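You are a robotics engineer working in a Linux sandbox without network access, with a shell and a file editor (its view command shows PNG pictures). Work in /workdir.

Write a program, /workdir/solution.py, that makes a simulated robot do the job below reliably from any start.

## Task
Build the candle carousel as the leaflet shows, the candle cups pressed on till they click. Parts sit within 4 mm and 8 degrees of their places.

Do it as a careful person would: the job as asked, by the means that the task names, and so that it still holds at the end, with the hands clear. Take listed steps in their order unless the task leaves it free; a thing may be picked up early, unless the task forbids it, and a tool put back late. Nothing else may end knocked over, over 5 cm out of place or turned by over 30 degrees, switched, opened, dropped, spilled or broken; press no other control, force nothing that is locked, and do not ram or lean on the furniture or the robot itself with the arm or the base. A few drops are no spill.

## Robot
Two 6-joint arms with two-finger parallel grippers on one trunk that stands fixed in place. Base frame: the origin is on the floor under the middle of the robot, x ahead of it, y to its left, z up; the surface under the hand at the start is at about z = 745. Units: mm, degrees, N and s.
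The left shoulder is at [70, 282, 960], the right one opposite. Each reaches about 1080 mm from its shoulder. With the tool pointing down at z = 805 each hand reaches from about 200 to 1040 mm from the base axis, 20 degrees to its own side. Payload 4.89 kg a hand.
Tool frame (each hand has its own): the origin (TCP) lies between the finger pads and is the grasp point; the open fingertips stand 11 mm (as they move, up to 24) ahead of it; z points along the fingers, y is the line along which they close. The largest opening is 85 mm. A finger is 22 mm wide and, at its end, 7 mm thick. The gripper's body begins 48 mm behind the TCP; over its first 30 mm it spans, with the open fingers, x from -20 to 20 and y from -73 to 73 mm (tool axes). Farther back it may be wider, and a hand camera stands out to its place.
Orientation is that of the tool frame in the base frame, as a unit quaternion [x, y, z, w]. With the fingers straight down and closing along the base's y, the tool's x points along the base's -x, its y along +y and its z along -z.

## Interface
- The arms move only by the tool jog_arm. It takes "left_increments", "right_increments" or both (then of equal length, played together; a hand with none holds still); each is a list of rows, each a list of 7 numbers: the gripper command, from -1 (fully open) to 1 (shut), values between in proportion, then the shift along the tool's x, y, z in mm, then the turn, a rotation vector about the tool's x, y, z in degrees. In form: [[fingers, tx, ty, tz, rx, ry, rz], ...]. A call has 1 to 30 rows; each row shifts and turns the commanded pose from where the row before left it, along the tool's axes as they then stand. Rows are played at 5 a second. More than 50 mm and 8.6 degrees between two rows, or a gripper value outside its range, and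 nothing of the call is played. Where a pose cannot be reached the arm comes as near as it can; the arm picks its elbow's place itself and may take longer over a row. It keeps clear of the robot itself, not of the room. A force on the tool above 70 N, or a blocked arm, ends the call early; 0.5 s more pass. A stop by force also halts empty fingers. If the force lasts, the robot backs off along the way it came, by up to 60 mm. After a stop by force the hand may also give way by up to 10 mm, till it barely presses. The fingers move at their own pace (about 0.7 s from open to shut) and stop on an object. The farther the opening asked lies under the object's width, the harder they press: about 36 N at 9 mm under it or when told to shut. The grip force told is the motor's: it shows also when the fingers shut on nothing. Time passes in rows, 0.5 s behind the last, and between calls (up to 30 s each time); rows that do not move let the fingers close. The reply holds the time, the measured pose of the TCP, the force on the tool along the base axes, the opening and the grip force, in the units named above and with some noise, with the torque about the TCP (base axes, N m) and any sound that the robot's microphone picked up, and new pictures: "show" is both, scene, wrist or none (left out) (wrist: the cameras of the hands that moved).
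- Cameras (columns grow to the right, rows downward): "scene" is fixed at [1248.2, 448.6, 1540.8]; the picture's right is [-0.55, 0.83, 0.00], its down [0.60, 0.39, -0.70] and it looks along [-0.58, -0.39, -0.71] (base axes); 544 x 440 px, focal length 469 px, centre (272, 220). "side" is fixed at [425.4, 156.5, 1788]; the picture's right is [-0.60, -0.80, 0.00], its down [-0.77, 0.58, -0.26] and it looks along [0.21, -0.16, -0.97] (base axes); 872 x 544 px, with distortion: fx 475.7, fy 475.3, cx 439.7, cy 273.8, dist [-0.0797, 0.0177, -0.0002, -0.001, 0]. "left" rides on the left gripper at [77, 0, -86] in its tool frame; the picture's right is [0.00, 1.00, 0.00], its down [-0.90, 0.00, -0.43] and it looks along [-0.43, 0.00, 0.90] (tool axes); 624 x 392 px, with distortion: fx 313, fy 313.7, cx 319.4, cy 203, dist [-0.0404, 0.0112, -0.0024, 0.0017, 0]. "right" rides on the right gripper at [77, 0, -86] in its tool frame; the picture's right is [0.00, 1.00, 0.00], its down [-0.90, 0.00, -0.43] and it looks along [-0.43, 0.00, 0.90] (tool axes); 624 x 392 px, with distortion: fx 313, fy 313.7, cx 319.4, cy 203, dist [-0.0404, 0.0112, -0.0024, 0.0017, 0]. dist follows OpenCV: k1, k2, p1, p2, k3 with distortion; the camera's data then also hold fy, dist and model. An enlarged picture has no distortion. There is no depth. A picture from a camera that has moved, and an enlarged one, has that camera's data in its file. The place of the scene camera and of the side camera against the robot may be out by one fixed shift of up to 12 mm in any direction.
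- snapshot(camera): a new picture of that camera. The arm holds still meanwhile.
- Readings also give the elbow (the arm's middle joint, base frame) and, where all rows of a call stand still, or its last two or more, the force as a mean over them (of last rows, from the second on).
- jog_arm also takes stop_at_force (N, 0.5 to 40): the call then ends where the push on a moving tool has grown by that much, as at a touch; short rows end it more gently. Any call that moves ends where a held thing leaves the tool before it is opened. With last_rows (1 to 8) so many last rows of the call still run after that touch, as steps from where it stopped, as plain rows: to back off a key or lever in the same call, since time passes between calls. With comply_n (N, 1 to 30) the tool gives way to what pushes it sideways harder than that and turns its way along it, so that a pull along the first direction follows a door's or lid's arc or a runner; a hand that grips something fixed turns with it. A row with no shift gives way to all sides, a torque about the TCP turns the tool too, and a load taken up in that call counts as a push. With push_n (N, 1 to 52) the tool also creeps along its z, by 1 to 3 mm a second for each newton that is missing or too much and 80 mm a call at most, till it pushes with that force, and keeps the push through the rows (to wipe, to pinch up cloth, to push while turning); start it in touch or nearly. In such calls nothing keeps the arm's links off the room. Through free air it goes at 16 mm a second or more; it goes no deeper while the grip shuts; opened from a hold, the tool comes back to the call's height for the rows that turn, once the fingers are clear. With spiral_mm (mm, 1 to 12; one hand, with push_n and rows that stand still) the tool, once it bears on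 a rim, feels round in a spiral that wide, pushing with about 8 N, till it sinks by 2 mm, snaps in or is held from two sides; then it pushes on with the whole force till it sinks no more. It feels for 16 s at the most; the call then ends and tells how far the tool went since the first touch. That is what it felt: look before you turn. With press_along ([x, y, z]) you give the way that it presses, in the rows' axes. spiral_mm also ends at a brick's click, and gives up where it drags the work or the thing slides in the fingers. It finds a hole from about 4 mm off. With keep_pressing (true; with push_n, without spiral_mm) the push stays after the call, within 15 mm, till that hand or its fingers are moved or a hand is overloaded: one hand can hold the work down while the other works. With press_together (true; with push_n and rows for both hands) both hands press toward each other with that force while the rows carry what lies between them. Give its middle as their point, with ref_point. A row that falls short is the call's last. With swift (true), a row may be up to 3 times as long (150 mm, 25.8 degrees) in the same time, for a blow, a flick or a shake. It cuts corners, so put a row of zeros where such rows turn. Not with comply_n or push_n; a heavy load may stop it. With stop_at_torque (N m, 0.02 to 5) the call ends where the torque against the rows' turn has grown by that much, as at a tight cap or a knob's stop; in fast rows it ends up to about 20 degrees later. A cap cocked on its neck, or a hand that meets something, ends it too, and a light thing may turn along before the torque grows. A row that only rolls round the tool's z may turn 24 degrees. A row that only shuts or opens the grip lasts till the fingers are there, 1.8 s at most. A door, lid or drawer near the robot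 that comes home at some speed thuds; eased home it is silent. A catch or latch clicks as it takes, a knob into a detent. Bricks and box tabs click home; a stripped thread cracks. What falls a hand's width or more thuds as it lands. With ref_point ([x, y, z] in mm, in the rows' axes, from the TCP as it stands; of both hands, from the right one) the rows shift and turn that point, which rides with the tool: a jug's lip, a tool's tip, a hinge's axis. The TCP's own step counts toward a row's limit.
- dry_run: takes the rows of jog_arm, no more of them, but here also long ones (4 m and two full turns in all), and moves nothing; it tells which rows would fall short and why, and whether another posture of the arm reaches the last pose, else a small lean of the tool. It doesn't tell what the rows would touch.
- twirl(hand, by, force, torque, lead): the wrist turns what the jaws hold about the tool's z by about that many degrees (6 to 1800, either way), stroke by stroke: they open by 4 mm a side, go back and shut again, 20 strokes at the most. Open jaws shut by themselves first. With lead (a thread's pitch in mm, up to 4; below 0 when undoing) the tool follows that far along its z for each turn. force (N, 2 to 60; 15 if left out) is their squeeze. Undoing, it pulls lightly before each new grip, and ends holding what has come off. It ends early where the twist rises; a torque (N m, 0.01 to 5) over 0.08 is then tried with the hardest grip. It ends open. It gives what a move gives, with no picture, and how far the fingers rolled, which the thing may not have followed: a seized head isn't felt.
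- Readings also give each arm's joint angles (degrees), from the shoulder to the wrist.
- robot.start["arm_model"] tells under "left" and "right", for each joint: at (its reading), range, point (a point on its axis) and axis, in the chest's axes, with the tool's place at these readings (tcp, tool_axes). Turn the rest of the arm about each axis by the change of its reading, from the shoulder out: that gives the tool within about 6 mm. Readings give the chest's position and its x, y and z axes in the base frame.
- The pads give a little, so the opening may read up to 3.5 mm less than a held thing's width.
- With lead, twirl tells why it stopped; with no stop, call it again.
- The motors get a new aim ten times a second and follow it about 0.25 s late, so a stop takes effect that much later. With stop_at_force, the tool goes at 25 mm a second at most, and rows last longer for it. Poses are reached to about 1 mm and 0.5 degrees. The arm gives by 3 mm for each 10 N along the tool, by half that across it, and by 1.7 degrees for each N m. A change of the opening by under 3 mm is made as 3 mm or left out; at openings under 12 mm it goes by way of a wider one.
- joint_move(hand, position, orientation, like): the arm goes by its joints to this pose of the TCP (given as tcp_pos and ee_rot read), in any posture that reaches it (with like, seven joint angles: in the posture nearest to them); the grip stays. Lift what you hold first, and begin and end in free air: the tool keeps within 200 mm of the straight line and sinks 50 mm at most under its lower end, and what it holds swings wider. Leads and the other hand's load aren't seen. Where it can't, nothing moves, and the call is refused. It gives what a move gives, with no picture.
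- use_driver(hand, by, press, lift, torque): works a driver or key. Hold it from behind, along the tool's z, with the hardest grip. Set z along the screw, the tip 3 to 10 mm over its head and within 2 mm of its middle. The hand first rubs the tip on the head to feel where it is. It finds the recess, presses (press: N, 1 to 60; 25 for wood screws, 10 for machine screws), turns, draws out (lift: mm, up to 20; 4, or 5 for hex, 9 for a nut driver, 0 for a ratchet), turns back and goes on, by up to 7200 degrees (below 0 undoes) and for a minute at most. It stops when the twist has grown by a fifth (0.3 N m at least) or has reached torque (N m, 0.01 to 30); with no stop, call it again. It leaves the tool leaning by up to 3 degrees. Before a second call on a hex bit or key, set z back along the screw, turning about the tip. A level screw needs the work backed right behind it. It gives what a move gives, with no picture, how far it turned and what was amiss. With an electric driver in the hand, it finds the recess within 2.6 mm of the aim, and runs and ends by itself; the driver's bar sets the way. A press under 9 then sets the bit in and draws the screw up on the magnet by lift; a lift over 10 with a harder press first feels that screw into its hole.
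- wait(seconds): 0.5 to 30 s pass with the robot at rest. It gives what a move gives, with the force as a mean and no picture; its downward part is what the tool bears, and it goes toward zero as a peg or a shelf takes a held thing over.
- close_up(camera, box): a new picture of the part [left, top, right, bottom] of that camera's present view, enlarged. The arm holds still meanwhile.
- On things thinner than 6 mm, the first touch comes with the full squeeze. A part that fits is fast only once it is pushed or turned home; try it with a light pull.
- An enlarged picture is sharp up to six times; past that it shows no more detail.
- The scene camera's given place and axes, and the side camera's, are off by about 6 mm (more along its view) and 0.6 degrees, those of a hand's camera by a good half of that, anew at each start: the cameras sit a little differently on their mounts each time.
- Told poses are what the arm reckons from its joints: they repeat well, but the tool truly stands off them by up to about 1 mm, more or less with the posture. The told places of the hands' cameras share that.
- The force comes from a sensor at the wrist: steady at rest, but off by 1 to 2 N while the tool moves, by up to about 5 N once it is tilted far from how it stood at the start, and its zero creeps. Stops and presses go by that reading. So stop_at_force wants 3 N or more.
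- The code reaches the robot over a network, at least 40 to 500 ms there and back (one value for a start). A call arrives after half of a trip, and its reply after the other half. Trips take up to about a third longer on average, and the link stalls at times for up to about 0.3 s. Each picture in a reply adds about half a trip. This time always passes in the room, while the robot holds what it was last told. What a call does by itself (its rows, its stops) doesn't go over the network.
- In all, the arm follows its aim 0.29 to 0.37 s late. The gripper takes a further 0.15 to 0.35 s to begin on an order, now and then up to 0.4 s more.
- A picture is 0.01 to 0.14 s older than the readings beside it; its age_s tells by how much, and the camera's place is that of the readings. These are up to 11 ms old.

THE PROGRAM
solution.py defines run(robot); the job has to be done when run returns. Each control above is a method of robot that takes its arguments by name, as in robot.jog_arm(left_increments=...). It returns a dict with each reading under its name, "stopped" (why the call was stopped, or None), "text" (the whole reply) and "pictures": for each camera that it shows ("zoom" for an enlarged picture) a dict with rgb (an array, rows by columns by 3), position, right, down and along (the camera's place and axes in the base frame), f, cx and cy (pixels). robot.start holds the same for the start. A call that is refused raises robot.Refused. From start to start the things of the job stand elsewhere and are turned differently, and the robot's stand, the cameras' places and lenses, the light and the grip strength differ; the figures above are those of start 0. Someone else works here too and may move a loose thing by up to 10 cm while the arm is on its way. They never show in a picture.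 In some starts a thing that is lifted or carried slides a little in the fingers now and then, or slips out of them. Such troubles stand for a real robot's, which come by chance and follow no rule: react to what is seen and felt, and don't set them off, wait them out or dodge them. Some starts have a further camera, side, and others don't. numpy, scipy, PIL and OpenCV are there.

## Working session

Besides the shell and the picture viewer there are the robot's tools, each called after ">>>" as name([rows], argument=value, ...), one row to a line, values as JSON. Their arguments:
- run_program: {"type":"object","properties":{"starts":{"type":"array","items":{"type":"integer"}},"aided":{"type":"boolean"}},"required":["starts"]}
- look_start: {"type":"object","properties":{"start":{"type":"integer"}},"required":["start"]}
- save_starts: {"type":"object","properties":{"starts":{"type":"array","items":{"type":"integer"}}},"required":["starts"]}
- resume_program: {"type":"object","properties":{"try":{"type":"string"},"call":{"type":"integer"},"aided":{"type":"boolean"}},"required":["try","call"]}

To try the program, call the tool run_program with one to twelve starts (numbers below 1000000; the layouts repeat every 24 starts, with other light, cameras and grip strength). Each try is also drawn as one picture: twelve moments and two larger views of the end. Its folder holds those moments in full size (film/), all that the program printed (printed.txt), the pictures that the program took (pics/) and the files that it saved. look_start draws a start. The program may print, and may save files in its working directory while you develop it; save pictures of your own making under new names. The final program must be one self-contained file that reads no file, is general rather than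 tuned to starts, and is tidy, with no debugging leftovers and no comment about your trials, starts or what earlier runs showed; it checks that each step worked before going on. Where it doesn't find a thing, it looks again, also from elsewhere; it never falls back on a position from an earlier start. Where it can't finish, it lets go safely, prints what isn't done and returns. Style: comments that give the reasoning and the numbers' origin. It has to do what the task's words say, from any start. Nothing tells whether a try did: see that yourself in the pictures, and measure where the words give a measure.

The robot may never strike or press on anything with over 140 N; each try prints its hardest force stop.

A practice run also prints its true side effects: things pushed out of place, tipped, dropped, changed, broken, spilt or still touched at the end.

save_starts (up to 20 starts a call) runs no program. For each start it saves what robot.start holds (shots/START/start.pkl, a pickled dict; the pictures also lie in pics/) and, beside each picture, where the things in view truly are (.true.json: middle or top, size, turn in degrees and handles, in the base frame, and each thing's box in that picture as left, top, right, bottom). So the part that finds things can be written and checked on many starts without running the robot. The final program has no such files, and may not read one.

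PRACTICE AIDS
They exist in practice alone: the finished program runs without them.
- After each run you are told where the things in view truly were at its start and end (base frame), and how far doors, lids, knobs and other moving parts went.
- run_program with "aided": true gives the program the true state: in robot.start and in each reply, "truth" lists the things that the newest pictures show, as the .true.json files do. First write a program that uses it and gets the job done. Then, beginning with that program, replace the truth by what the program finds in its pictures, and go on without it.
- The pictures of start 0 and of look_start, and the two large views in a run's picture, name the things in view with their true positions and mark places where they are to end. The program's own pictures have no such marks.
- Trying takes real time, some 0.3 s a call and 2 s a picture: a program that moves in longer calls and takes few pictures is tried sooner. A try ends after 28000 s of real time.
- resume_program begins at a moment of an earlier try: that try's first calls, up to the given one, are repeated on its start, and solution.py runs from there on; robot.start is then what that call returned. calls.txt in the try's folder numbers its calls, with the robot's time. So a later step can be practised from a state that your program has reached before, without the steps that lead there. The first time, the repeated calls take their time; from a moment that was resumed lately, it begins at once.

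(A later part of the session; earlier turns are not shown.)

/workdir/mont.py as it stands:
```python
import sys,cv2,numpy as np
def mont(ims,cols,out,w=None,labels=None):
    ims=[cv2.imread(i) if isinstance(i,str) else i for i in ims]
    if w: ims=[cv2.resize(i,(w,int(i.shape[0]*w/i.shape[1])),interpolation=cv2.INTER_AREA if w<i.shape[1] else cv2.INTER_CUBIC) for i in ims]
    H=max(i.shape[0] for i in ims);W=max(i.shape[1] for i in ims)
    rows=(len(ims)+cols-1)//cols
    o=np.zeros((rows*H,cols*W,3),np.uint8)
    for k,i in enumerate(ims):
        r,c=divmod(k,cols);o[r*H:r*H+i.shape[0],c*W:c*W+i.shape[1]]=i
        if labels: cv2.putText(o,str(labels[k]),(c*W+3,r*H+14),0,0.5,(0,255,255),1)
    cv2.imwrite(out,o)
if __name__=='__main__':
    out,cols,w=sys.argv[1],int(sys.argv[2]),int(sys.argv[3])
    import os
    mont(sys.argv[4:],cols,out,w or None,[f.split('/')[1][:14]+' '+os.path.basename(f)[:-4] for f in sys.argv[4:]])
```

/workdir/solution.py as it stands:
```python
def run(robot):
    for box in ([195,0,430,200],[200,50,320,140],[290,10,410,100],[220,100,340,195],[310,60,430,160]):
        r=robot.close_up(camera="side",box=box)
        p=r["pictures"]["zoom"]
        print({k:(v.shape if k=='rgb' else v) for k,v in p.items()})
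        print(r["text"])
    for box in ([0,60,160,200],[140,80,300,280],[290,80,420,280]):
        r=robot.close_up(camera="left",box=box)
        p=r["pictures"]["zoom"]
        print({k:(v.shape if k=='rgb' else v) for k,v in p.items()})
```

View /workdir/tmp/m1.png

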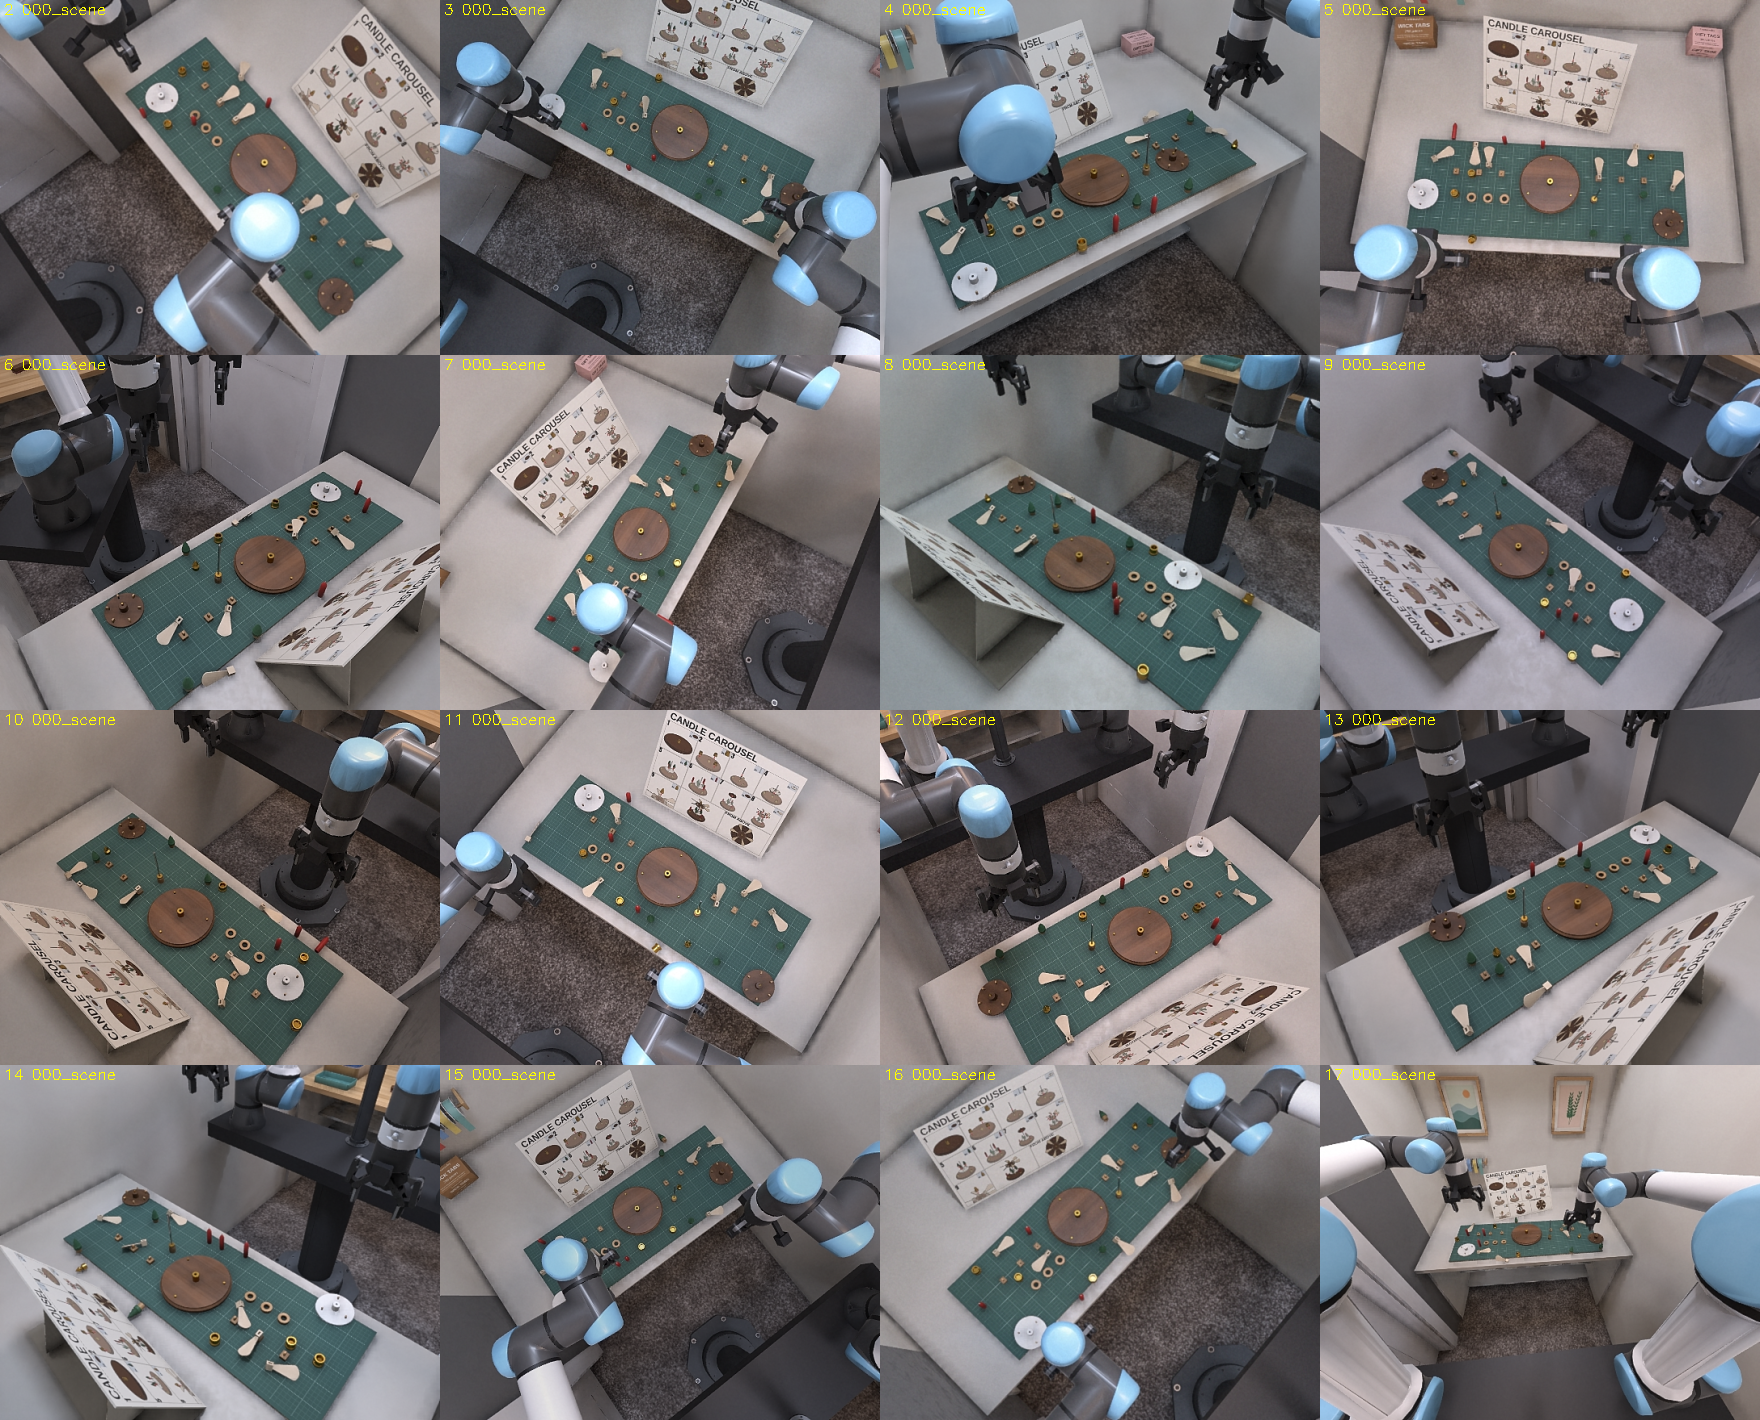

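View /workdir/tmp/m2.png

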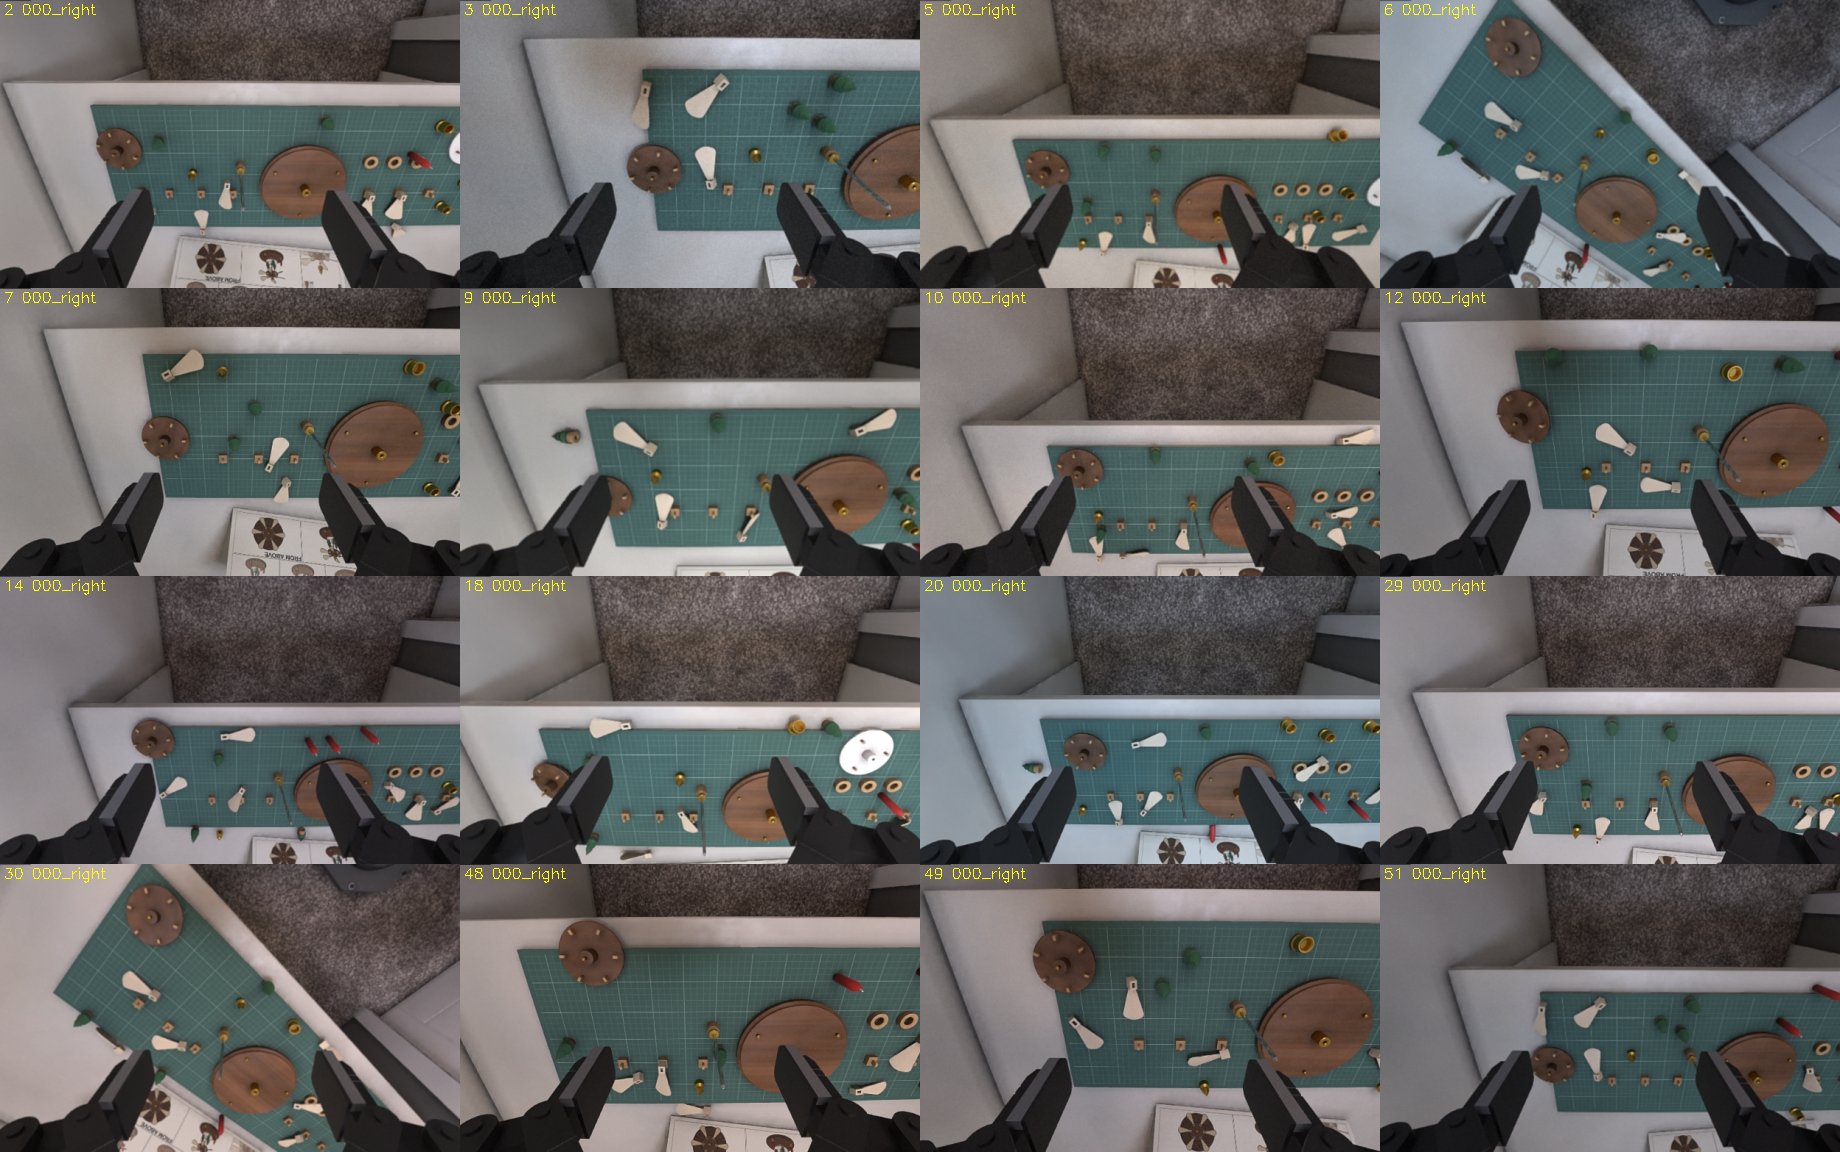

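```bash
mkdir -p /workdir/dev; cd /workdir; cat > dev/explib.py <<'E'
import numpy as np, cv2, pickle
from scipy.spatial.transform import Rotation as Rot
def unit(v):
    v=np.asarray(v,float); return v/np.linalg.norm(v)
def T_(R,p):
    T=np.eye(4);T[:3,:3]=R;T[:3,3]=p;return T
def rz(a): return Rot.from_euler('z',a,degrees=True).as_matrix()
def ry(a): return Rot.from_euler('y',a,degrees=True).as_matrix()
def rx(a): return Rot.from_euler('x',a,degrees=True).as_matrix()
DOWN=np.diag([-1.,1,-1])
CAMP=np.array([77.,0,-86]);CAMA=unit([-0.4312,0,0.9023])
class X:
    def __init__(s,robot):
        s.r=robot;s.last=robot.start;s.g={'left':-1,'right':-1};s.log=[]
    def pose(s,h):
        return T_(Rot.from_quat(s.last[h+'_ee_rot']).as_matrix(),s.last[h+'_tcp_pos'])
    def rows(s,A,B,g,step=30,ang=7):
        d=np.linalg.norm(B[:3,3]-A[:3,3]);rv=Rot.from_matrix(A[:3,:3].T@B[:3,:3]).as_rotvec(degrees=True)
        n=int(max(1,np.ceil(d/step),np.ceil(np.linalg.norm(rv)/ang)));out=[]
        for i in range(n):
            R=A[:3,:3]@Rot.from_rotvec(rv*i/n,degrees=True).as_matrix()
            out.append([g,*(R.T@(B[:3,3]-A[:3,3])/n),*(rv/n)])
        return [[float(x) for x in r] for r in out]
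    def jog(s,h,rows,**k):
        s.last=s.r.jog_arm(**{h+'_increments':rows},**k);s.g[h]=rows[-1][0];return s.last
    def move(s,h,T,g=None,step=30,ang=7,**k):
        g=s.g[h] if g is None else g
        rows=s.rows(s.pose(h),T,g,step,ang)
        for i in range(0,len(rows),30):
            s.jog(h,rows[i:i+30],**k)
            if s.last['stopped']: print('stopped',s.last['stopped']);break
        return s.last
    def err(s,h,T):
        P=s.pose(h);return (P[:3,3]-T[:3,3]).round(2),Rot.from_matrix(P[:3,:3]@T[:3,:3].T).as_rotvec(degrees=True).round(2)
    def lookpose(s,p,R,dist):
        return T_(R,np.asarray(p)-R@(CAMP+CAMA*dist))
    def zoom(s,h,p,half,tag=''):
        T=s.pose(h);q=T[:3,:3].T@(np.asarray(p)-T[:3,3])-CAMP
        z=q@CAMA;dn=np.cross(CAMA,[0,1,0]);u=319.4+313*q[1]/z;v=203+313*(q@dn)/z;r=313*half/z
        box=[max(0,u-r*1.6),max(0,v-r),min(624,u+r*1.6),min(392,v+r)]
        o=s.r.close_up(camera=h,box=[int(round(b)) for b in box])
        s.log.append(dict(tag=tag,hand=h,T=T,pic=o['pictures']['zoom'],w=s.last[h+'_grip_width'],truth=o.get('truth')));return o
    def snap(s,h,tag=''):
        o=s.r.snapshot(camera=h)
        s.log.append(dict(tag=tag,hand=h,T=s.pose(h) if h in('left','right') else None,pic=o['pictures'][h],w=s.last.get(h+'_grip_width'),truth=o.get('truth')));return o
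    def save(s):
        pickle.dump(s.log,open('log.pkl','wb'))
E
cat > dev/e1.py <<'E'
def run(robot):
    x=X(robot)
    print(robot.start.keys()); print(robot.start.get('truth'))
    views={'left':[('turntable',[714,368,766],35),('cup_ly',[605,345,755],18),('cup',[690,225,764],18),('candle',[674,168,782],35),('vane',[826,338,760],30),('ring',[755,200,758],30),('pin',[765,85,778],12),('bush',[810,40,785],20)],
           'right':[('hub',[648,-320,770],35),('tree',[796,-387,778],30),('vstand',[864,-231,768],30),('finial',[886,-166,770],22),('spfoot',[766,-144,775],28),('sptop',[766,-144,880],20)]}
    for h in views:
        for tag,p,half in views[h]:
            for pitch in (-25,30):
                R=ry(-pitch)@DOWN
                T=x.lookpose(p,R,300 if h=='right' or pitch<0 else 300)
                if T[2,3]<915 and h=='right': T=x.lookpose(p,R,390)
                o=x.move(h,T)
                print(tag,pitch,x.err(h,T),o['clock'])
                x.zoom(h,p,half,tag)
    print(o['text']); print(o.keys())
    x.save()
E
cat dev/explib.py dev/e1.py > solution.py
```

```text
(no output)
```

>>> run_program(starts=[0], aided=true)

```text
start 0: the program ran to its end; ended at 74 s after 56 calls; force stops 0; side effects: none; picture: runs/005_start0/film.png
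truly, at the start (base frame, mm): chime candle middle [674.0, 168.0, 782.0], turned 9.0 degrees; chime candle middle [900.0, 334.0, 782.0], turned -55.0 degrees; chime candle middle [683.0, 40.0, 782.0], turned -28.0 degrees; spindle middle [766.0, -144.0, 824.0], turned -90.0 degrees; turntable middle [714.0, 368.0, 766.0], turned 1.0 degrees; fir tree middle [811.0, -132.0, 778.0], turned 150.0 degrees; fir tree middle [885.0, -389.0, 778.0], turned 55.0 degrees; fir tree middle [796.0, -387.0, 778.0], turned -24.0 degrees; fan hub middle [648.0, -320.0, 770.0], turned 89.0 degrees; fan vane middle [904.0, 160.0, 760.0], turned 88.0 degrees; fan vane middle [818.0, 203.0, 765.0], turned -25.0 degrees; fan vane middle [826.0, 338.0, 760.0], turned 159.0 degrees; fan vane middle [864.0, -231.0, 771.0], turned -2.0 degrees; fan vane middle [880.0, -301.0, 760.0], turned -59.0 degrees; fan vane middle [961.0, -178.0, 751.0], turned -89.0 degrees; finial middle [886.0, -166.0, 770.0], turned -107.0 degrees
truly, at the end (base frame, mm): chime candle middle [674.0, 168.0, 782.0], turned 9.0 degrees; chime candle middle [900.0, 334.0, 782.0], turned -55.0 degrees; chime candle middle [683.0, 40.0, 782.0], turned -28.0 degrees; spindle middle [766.0, -144.0, 824.0], turned -90.0 degrees; turntable middle [714.0, 368.0, 766.0], turned 1.0 degrees; fir tree middle [811.0, -132.0, 778.0], turned 150.0 degrees; fir tree middle [885.0, -389.0, 778.0], turned 55.0 degrees; fir tree middle [796.0, -387.0, 778.0], turned -24.0 degrees; fan hub middle [648.0, -320.0, 770.0], turned 89.0 degrees; fan vane middle [904.0, 160.0, 760.0], turned 88.0 degrees; fan vane middle [818.0, 203.0, 765.0], turned -25.0 degrees; fan vane middle [826.0, 338.0, 760.0], turned 159.0 degrees; fan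 vane middle [864.0, -231.0, 771.0], turned -2.0 degrees; fan vane middle [880.0, -301.0, 760.0], turned -59.0 degrees; fan vane middle [961.0, -178.0, 751.0], turned -89.0 degrees; finial middle [886.0, -166.0, 770.0], turned -107.0 degrees
), array([ 0.06, -0.29, -0.25])) 27.8
ring 30 (array([-0.42, -0.5 ,  0.74]), array([-0.06,  0.2 ,  0.22])) 30.3
pin -25 (array([-11.8,   6.8,  -5.1]), array([ 0.09, -3.55, -0.14])) 32.9
pin 30 (array([-0.02,  0.3 ,  0.54]), array([-0.22,  0.34, -0.06])) 35.5
bush -25 (array([-40.2,   9. , -11.2]), array([ -0.31, -10.75,   0.19])) 37.8
bush 30 (array([-0.42,  0.  , -0.06]), array([0.11, 0.09, 0.03])) 40.1
hub -25 (array([-0.7, -0.3, -0. ]), array([ 0.11, -0.04, -0.02])) 42.2
hub 30 (array([ 0.69, -0.5 ,  0.02]), array([ 0.14, -0.27, -0.08])) 44.8
tree -25 (array([ 0.6,  1.5, -0.8]), array([-0.2 ,  0.18,  0.16])) 48.5
tree 30 (array([-1.61,  0.  , -0.08]), array([ 0.  , -0.13,  0.  ])) 51.3
vstand -25 (array([-42.8, -22.4,  -0.9]), array([-0.05, -7.39, -0.22])) 54.6
vstand 30 (array([ 1.39,  0.1 , -0.48]), array([ 0.08, -0.13,  0.14])) 58.0
finial -25 (array([-59.4, -14. ,  -2. ]), array([ -0.09, -12.48,   0.14])) 60.7
finial 30 (array([-0.71, -0.9 ,  0.72]), array([0.22, 0.2 , 0.06])) 63.2
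spfoot -25 (array([-2.5,  0.5, -1.3]), array([-0.11, -1.93,  0.02])) 65.6
spfoot 30 (array([-0.71, -1.  ,  1.82]), array([-0.11, -0.13, -0.03])) 68.4
sptop -25 (array([-23.9,  -0.1, -13.5]), array([ 0.11, -5.42, -0.02])) 71.1
sptop 30 (array([-1.02,  0.1 ,  0.34]), array([-0.14, -0.27,  0.08])) 73.7
clock: 73.7
left_tcp_pos: [671.9, 39.8, 918.7]
left_ee_rot: [-0.001, 0.966, 0.002, 0.257]
left_force: [-1.4, -0.8, -0.1]
left_ft_torque: [0.11, -0.21, 0.05]
left_grip_width: 85.1
left_grasp_force: 0.1
left_joint angles: [25.3, 30.0, 0.0, 98.7, 156.0, 102.4, 22.4]
left_elbow: [249.1, 323.0, 1328.0]
right_tcp_pos: [627.3, -143.9, 1014.1]
right_ee_rot: [-0.001, 0.965, -0.001, 0.261]
right_force: [4.2, -0.5, -1.6]
right_ft_torque: [0.07, 0.39, 0.06]
right_grip_width: 85.1
right_grasp_force: 0.1
right_joint angles: [17.0, 11.3, 0.0, 109.6, 150.0, 98.5, 14.7]
right_elbow: [138.1, -389.0, 1377.0]
right joints allow a turn about the tool's z of: [160.0, -190.0]
chest position: [-0.2, -0.0, 960.0]
chest axes: [[1.0, -0.0001, 0.0], [0.0001, 1.0, 0.0], [0.0, 0.0, 1.0]]
dict_keys(['stopped', 'text', 'clock', 'left_tcp_pos', 'left_ee_rot', 'left_force', 'left_ft_torque', 'left_grip_width', 'left_grasp_force', 'left_joint angles', 'left_elbow', 'right_tcp_pos', 'right_ee_rot', 'right_force', 'right_ft_torque', 'right_grip_width', 'right_grasp_force', 'right_joint angles', 'right_elbow', "right joints allow a turn about the tool's z of", 'chest position', 'chest axes', 'truth', 'pictures'])
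```

```bash
cd /workdir; ls runs runs/*/ | tail -20
```

```text
runs/002_start1/:
pics

runs/004_start0/:
calls.txt
film
film.png
pics
printed.txt
solution.py

runs/005_start0/:
calls.txt
film
film.png
log.pkl
pics
printed.txt
solution.py
```

```bash
cd /workdir; head -c 5000 runs/005_start0/printed.txt | cut -c1-1500; ls runs/005_start0/pics | tr '\n' ' '; python3 mont.py tmp/m1.png 3 0 $(ls runs/005_start0/pics/*zoom.png | head -12);  python3 mont.py tmp/m2.png 3 0 $(ls runs/005_start0/pics/*zoom.png | tail -12)
```

```text
dict_keys(['stopped', 'text', 'clock', 'left_tcp_pos', 'left_ee_rot', 'left_force', 'left_ft_torque', 'left_grip_width', 'left_grasp_force', 'left_joint angles', 'left_elbow', 'right_tcp_pos', 'right_ee_rot', 'right_force', 'right_ft_torque', 'right_grip_width', 'right_grasp_force', 'right_joint angles', 'right_elbow', 'chest position', 'chest axes', 'truth', 'pictures', 'arm_model'])
[{'name': 'chime candle', 'centre': [674.0, 168.0, 782.0], 'size': [14.0, 14.0, 56.0], 'yaw': 9.0, 'tilt': 0, 'foot_top_z': [754.0, 810.0]}, {'name': 'chime candle', 'centre': [900.0, 334.0, 782.0], 'size': [14.0, 14.0, 56.0], 'yaw': -55.0, 'tilt': 0, 'foot_top_z': [754.0, 810.0]}, {'name': 'chime candle', 'centre': [683.0, 40.0, 782.0], 'size': [14.0, 14.0, 56.0], 'yaw': -28.0, 'tilt': 0, 'foot_top_z': [754.0, 810.0]}, {'name': 'spindle', 'centre': [766.0, -144.0, 824.0], 'size': [16.0, 16.0, 140.0], 'yaw': -90.0, 'tilt': 1, 'foot_top_z': [754.0, 894.0]}, {'name': 'turntable', 'centre': [714.0, 368.0, 766.0], 'size': [94.0, 94.0, 24.0], 'yaw': 1.0, 'tilt': 0, 'foot_top_z': [754.0, 778.0]}, {'name': 'fir tree', 'centre': [811.0, -132.0, 778.0], 'size': [22.0, 22.0, 49.0], 'yaw': 150.0, 'tilt': 0, 'foot_top_z': [754.0, 803.0]}, {'name': 'fir tree', 'centre': [885.0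, -389.0, 778.0], 'size': [22.0, 22.0, 49.0], 'yaw': 55.0, 'tilt': 0, 'foot_top_z': [754.0, 803.0]}, {'name': 'fir tree', 'centre': [796.0, -387.0, 778.0], 'size': [22.0, 22.0, 49.0], 'yaw': -24.0, 'tilt': 0, 'foot_top_z': [754.0, 803.0]}, {'name': 'fan hub', 'centre': [648.0, -320.0, 770.0], 'size': [92.0, 92.0, 32.0], 'yaw': 89.0, 'tilt': 0, 'foot_top_z': [754.0, 786.0]}, {'name': 'fan vane', 'centre': [904.0, 160.0, 760.0], 'size': [73.0, 30.0, 17.0], 'yaw': 88.0, 'tilt': 27, 'foot_top_z': [741.0, 780.0]}, {'name': 'fan vane', 'centre': [818.0, 203.0, 765.0], 'size': [73.0, 30.0, 17.0], 'yaw': -25.0, 'tilt': 14, '
turntable -25 (array([-0.3, -0.4,  0.5]), array([-0.22, -0.04,  0.05])) 1.6
turntable 30 (array([ 0.08,  0.7 , -1.06]), array([ 0.25, -0.13, -0.05])) 4.0
cup_ly -25 (array([-0.1,  0.4,  0.1]), array([ 0.09,  0.07, -0.14])) 6.4
cup_ly 30 (array([-0.02, -0.4 ,  0.14]), array([-0.22, -0.13, -0.06])) 8.9
cup -25 (array([ 0.5,  0. , -0.9]), array([ 0.05, -0.04,  0.22])) 11.8
cup 30 (array([-0.02,  0.7 ,  0.64]), array([-0.17,  0.09,  0.19])) 14.2
candle -25 (array([ 0.4, -0.9, -0.5]), array([-0.07, -0.04, -0.34])) 16.6
candle 30 (array([-0.32, -0.1 , -0.06]), array([ 0.16, -0.02,  0.28])) 19.0
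vane -25 (array([-14.1,  -7.9,  -2.4]), array([-0.02, -2.27, -0.11])) 22.5
vane 30 (array([-0.32,  0.7 ,  0.34]), array([ 0.11, -0.16,  0.03])) 25.2
ring -25 (array([-0.1, -0.3, -0.9]), array([ 0.06, -0.29, -0.25])) 27.8
ring 30 (array([-0.42, -0.5 ,  0.74]), array([-0.06,  0.2 ,  0.22])) 30.3
pin -25 (array([-11.8,   6.8,  -5.1]), array([ 0.09, -3.55, -0.14])) 32.9
pin 30 (array([-0.02,  0.3 ,  0.54]), array([-0.22,  0.34, -0.06])) 35.5
bush -25 (array([-40.2,   9. , -11.2]), array([ -0.31, -10.75,   0.19])) 37.8
bush 30 (array([-0.42,  0.  , -0.06]), array([0.11, 0.09, 0.03])) 40.1
hub -25 (array([-0.7, -0.3, -0. ]), array([ 0.11, -0.04, -0.02])) 42.2
hub 30 (array([ 0.69, -0.5 ,  0.02]), array([ 0.14, -0.27, -0.08])) 44.8
tree -25 (array([ 0.6,  1.5, -0.8]), array([-0.2 ,  0.18,  0.16])) 48.5
tree 30 (array([-1.61,  0.  , -0.08]), array([ 0.  , -0.13,  0.  ])) 51.3
vstand -25 (array([-42.8, -22.4,  -0.9]), array([-0.05, -7.39, -0.22])) 54.6
vstand 30 (array([ 1.39,  0.1 , -0.48]), array([ 0.08, -0.13,  0.14])) 58.0
finial -25 (array([-59.4, -14. ,  -2. ]), array([ -0.09, -12.48,   0.14])) 60.7
finial 30 (array([-0.71, -0.9 ,  0.72]), array([0.22, 0.2 , 0.06])) 63.2
spfoot -25 (array([-2.5,  0.5, -1.3]), array([-0.11, -1.93,  0.02])) 65.6
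spfoot 30 (array([-0.71, -1.  ,  1.82]), array([-0.11, -0.13, -0.03])) 68.4
sptop -25 (array([-23.9,  -0.1, -13.5]), array([ 0.11, -5.42, -0.02])) 71.1
sptop 30 (array([-1.02,  0.1 ,  0.34]), array([-0.14, -0.27,  0.08])) 73.7
clock: 73.7
left_tcp_pos: [671.9, 39.8, 918.7]
left_ee_rot: [-0.001, 0.966, 0.002, 0.257]
left_force: [-1.4, -0.8, -0.1]
left_ft_torque: [0.11, -0.21, 0.05]
left_grip_width: 85.1
left_grasp_force: 0.1
left_joint angles: [25.3, 30.0, 0.0, 98.7, 156.0, 102.4, 22.4]
left_elbow: [249.1, 323.0, 1328.0]
rig
000_left.json 000_left.png 000_right.json 000_right.png 000_scene.json 000_scene.png 000_side.json 000_side.png 002_zoom.json 002_zoom.png 004_zoom.json 004_zoom.png 007_zoom.json 007_zoom.png 009_zoom.json 009_zoom.png 012_zoom.json 012_zoom.png 014_zoom.json 014_zoom.png 016_zoom.json 016_zoom.png 019_zoom.json 019_zoom.png 021_zoom.json 021_zoom.png 024_zoom.json 024_zoom.png 026_zoom.json 026_zoom.png 029_zoom.json 029_zoom.png 031_zoom.json 031_zoom.png 034_zoom.json 034_zoom.png 036_zoom.json 036_zoom.png 038_zoom.json 038_zoom.png 041_zoom.json 041_zoom.png 043_zoom.json 043_zoom.png 046_zoom.json 046_zoom.png 048_zoom.json 048_zoom.png 051_zoom.json 051_zoom.png 053_zoom.json 053_zoom.png 056_zoom.json 056_zoom.png 058_zoom.json 058_zoom.png 060_zoom.json 060_zoom.png 063_zoom.json 063_zoom.png 065_zoom.json 065_zoom.png 068_zoom.json 068_zoom.png 
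```

View /workdir/tmp/m1.png

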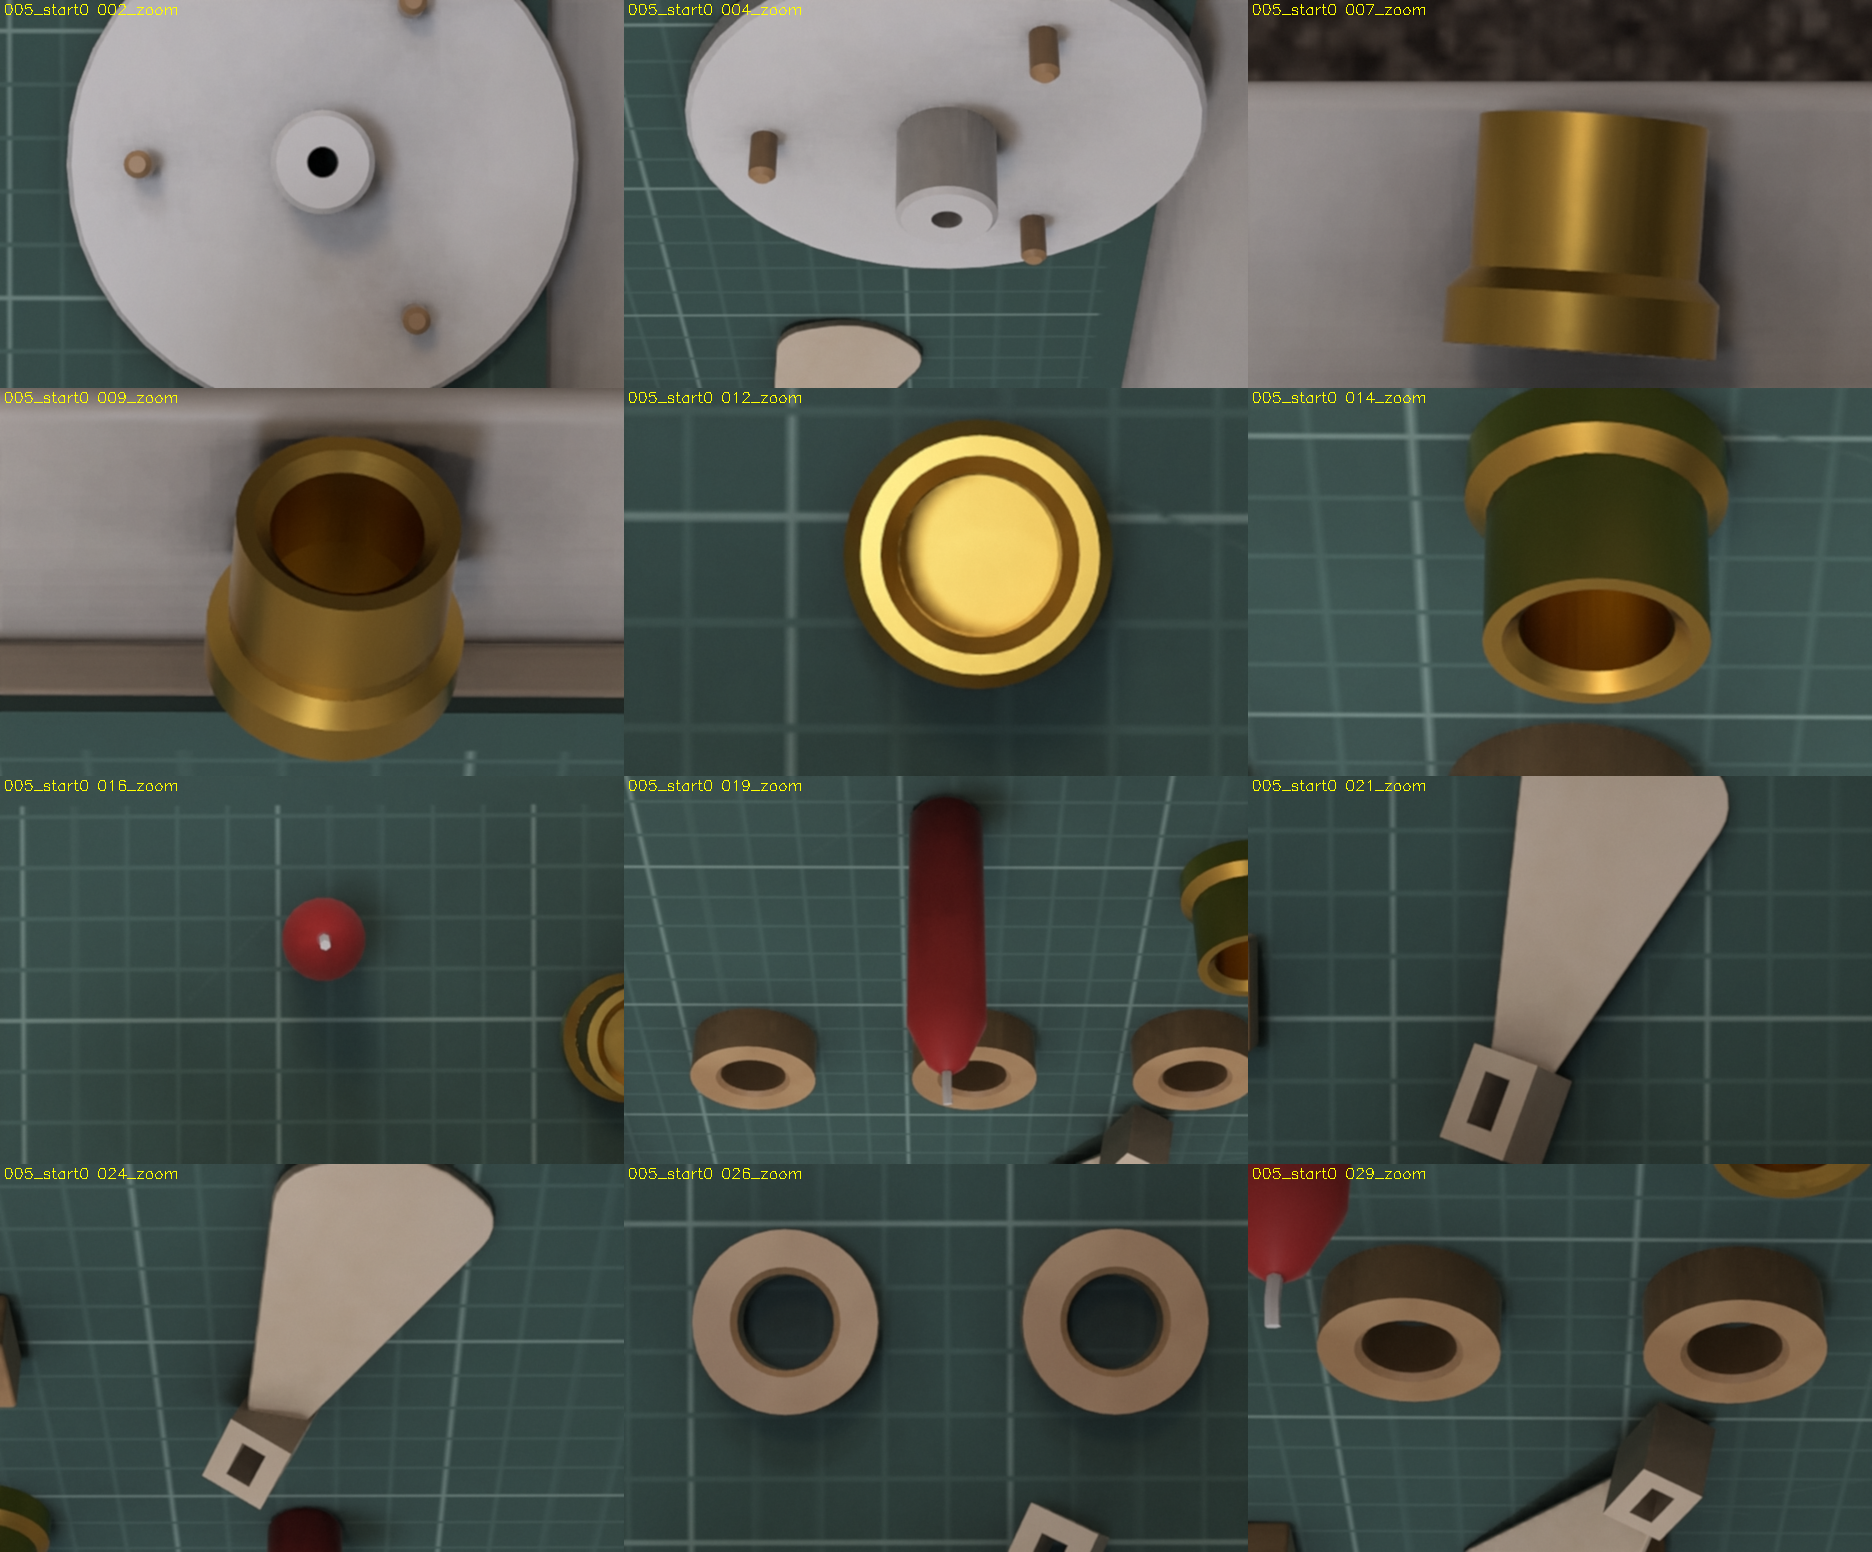

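View /workdir/tmp/m2.png

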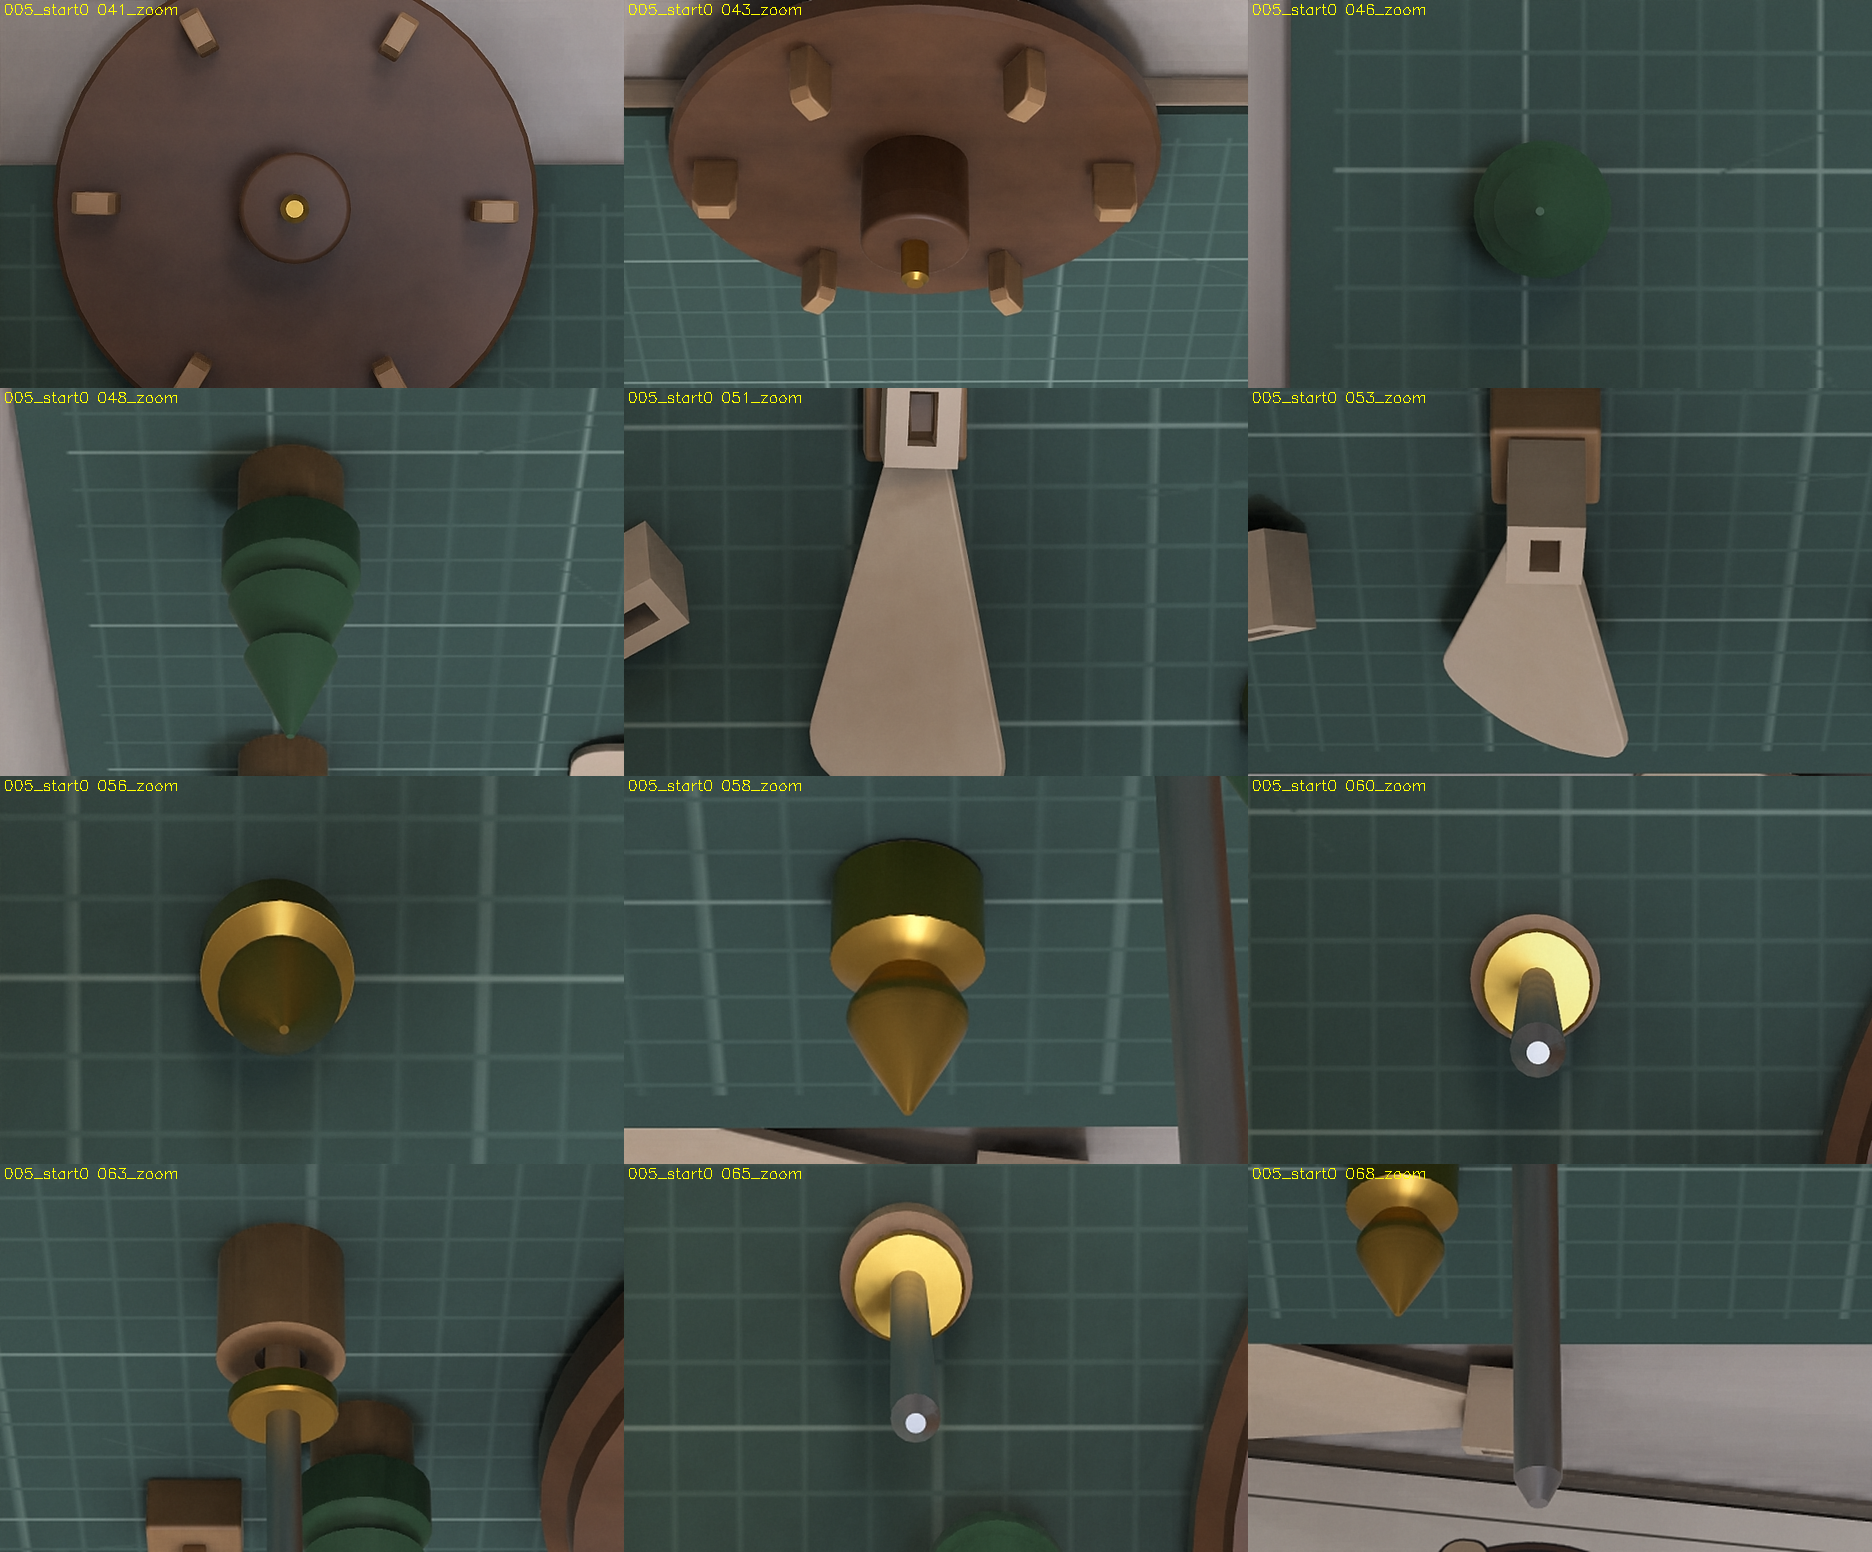

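```bash
cd /workdir; cat > dev/e2.py <<'E'
def run(robot):
    import time
    x=X(robot)
    h='left'
    T=T_(DOWN,[700,200,950])
    x.move(h,T); print('move',x.err(h,T))
    for i in range(4):
        x.move(h,T); print('corr',x.err(h,T),x.last['clock'])
    for i in range(3):
        x.jog(h,[[-1,0,0,0,0,0,0]]); print('zero',x.err(h,T),x.last['clock'])
    x.last=robot.wait(seconds=2); print('wait',x.err(h,T))
    for d in (0.2,0.2,0.2,0.2,0.5,0.5,1,1,-0.2,-0.2,-0.5,-1,5,-5):
        x.jog(h,[[-1,0,d,0,0,0,0]]); print('dy',d,x.err(h,T),x.last['left_force'])
    for k in range(5):
        T=T_(rz(20*k)@ry(-8*k)@DOWN,[700+20*k,200+10*k,900])
        x.move(h,T); e=[x.err(h,T)]
        x.jog(h,[[-1,0,0,0,0,0,0]]*2); e.append(x.err(h,T))
        for i in range(2):
            x.move(h,T); e.append(x.err(h,T))
        print(k,[(a.tolist(),b.tolist()) for a,b in e])
    T=T_(DOWN,[700,200,950]);x.move(h,T)
    for k in range(4):
        x.jog(h,[[-1,0,0,5,0,0,0]]*4,stop_at_force=5); print('guard',x.err(h,T),x.last['clock'],x.last['stopped'],x.last['left_force'])
    # gripper views
    T=T_(DOWN,[700,100,960]);x.move(h,T);x.move(h,T)
    Rr=rx(64.5)@rz(90)@DOWN
    Tr=x.lookpose([680,100,1030],Rr,330)
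    print(Tr)
    x.move('right',T_(DOWN,[650,-300,1050]))
    x.move('right',Tr); print(x.err('right',Tr))
    for g in (-1,-0.5,0,0.3,0.5,0.7,0.85,1):
        x.jog(h,[[g,0,0,0,0,0,0]]*4); print('g',g,x.last['left_grip_width'],x.last['left_grasp_force'],x.last['clock'])
        x.snap('left','fing')
    for yaw in (0,90):
        T=T_(rz(yaw)@DOWN,[700,100,960]);x.move(h,T,g=-1);x.move(h,T)
        x.snap('right','grip');x.log[-1]['other']=x.pose('left');x.log[-1]['ow']=x.last['left_grip_width']
        for g in (-1,0,0.45,0.9):
            x.jog(h,[[g,0,0,0,0,0,0]]*4)
            x.zoom('right',[690,100,1015],95,'grip');x.log[-1]['other']=x.pose('left');x.log[-1]['ow']=x.last['left_grip_width']
    x.save()
E
cat dev/explib.py dev/e2.py > solution.py
```

```text
(no output)
```

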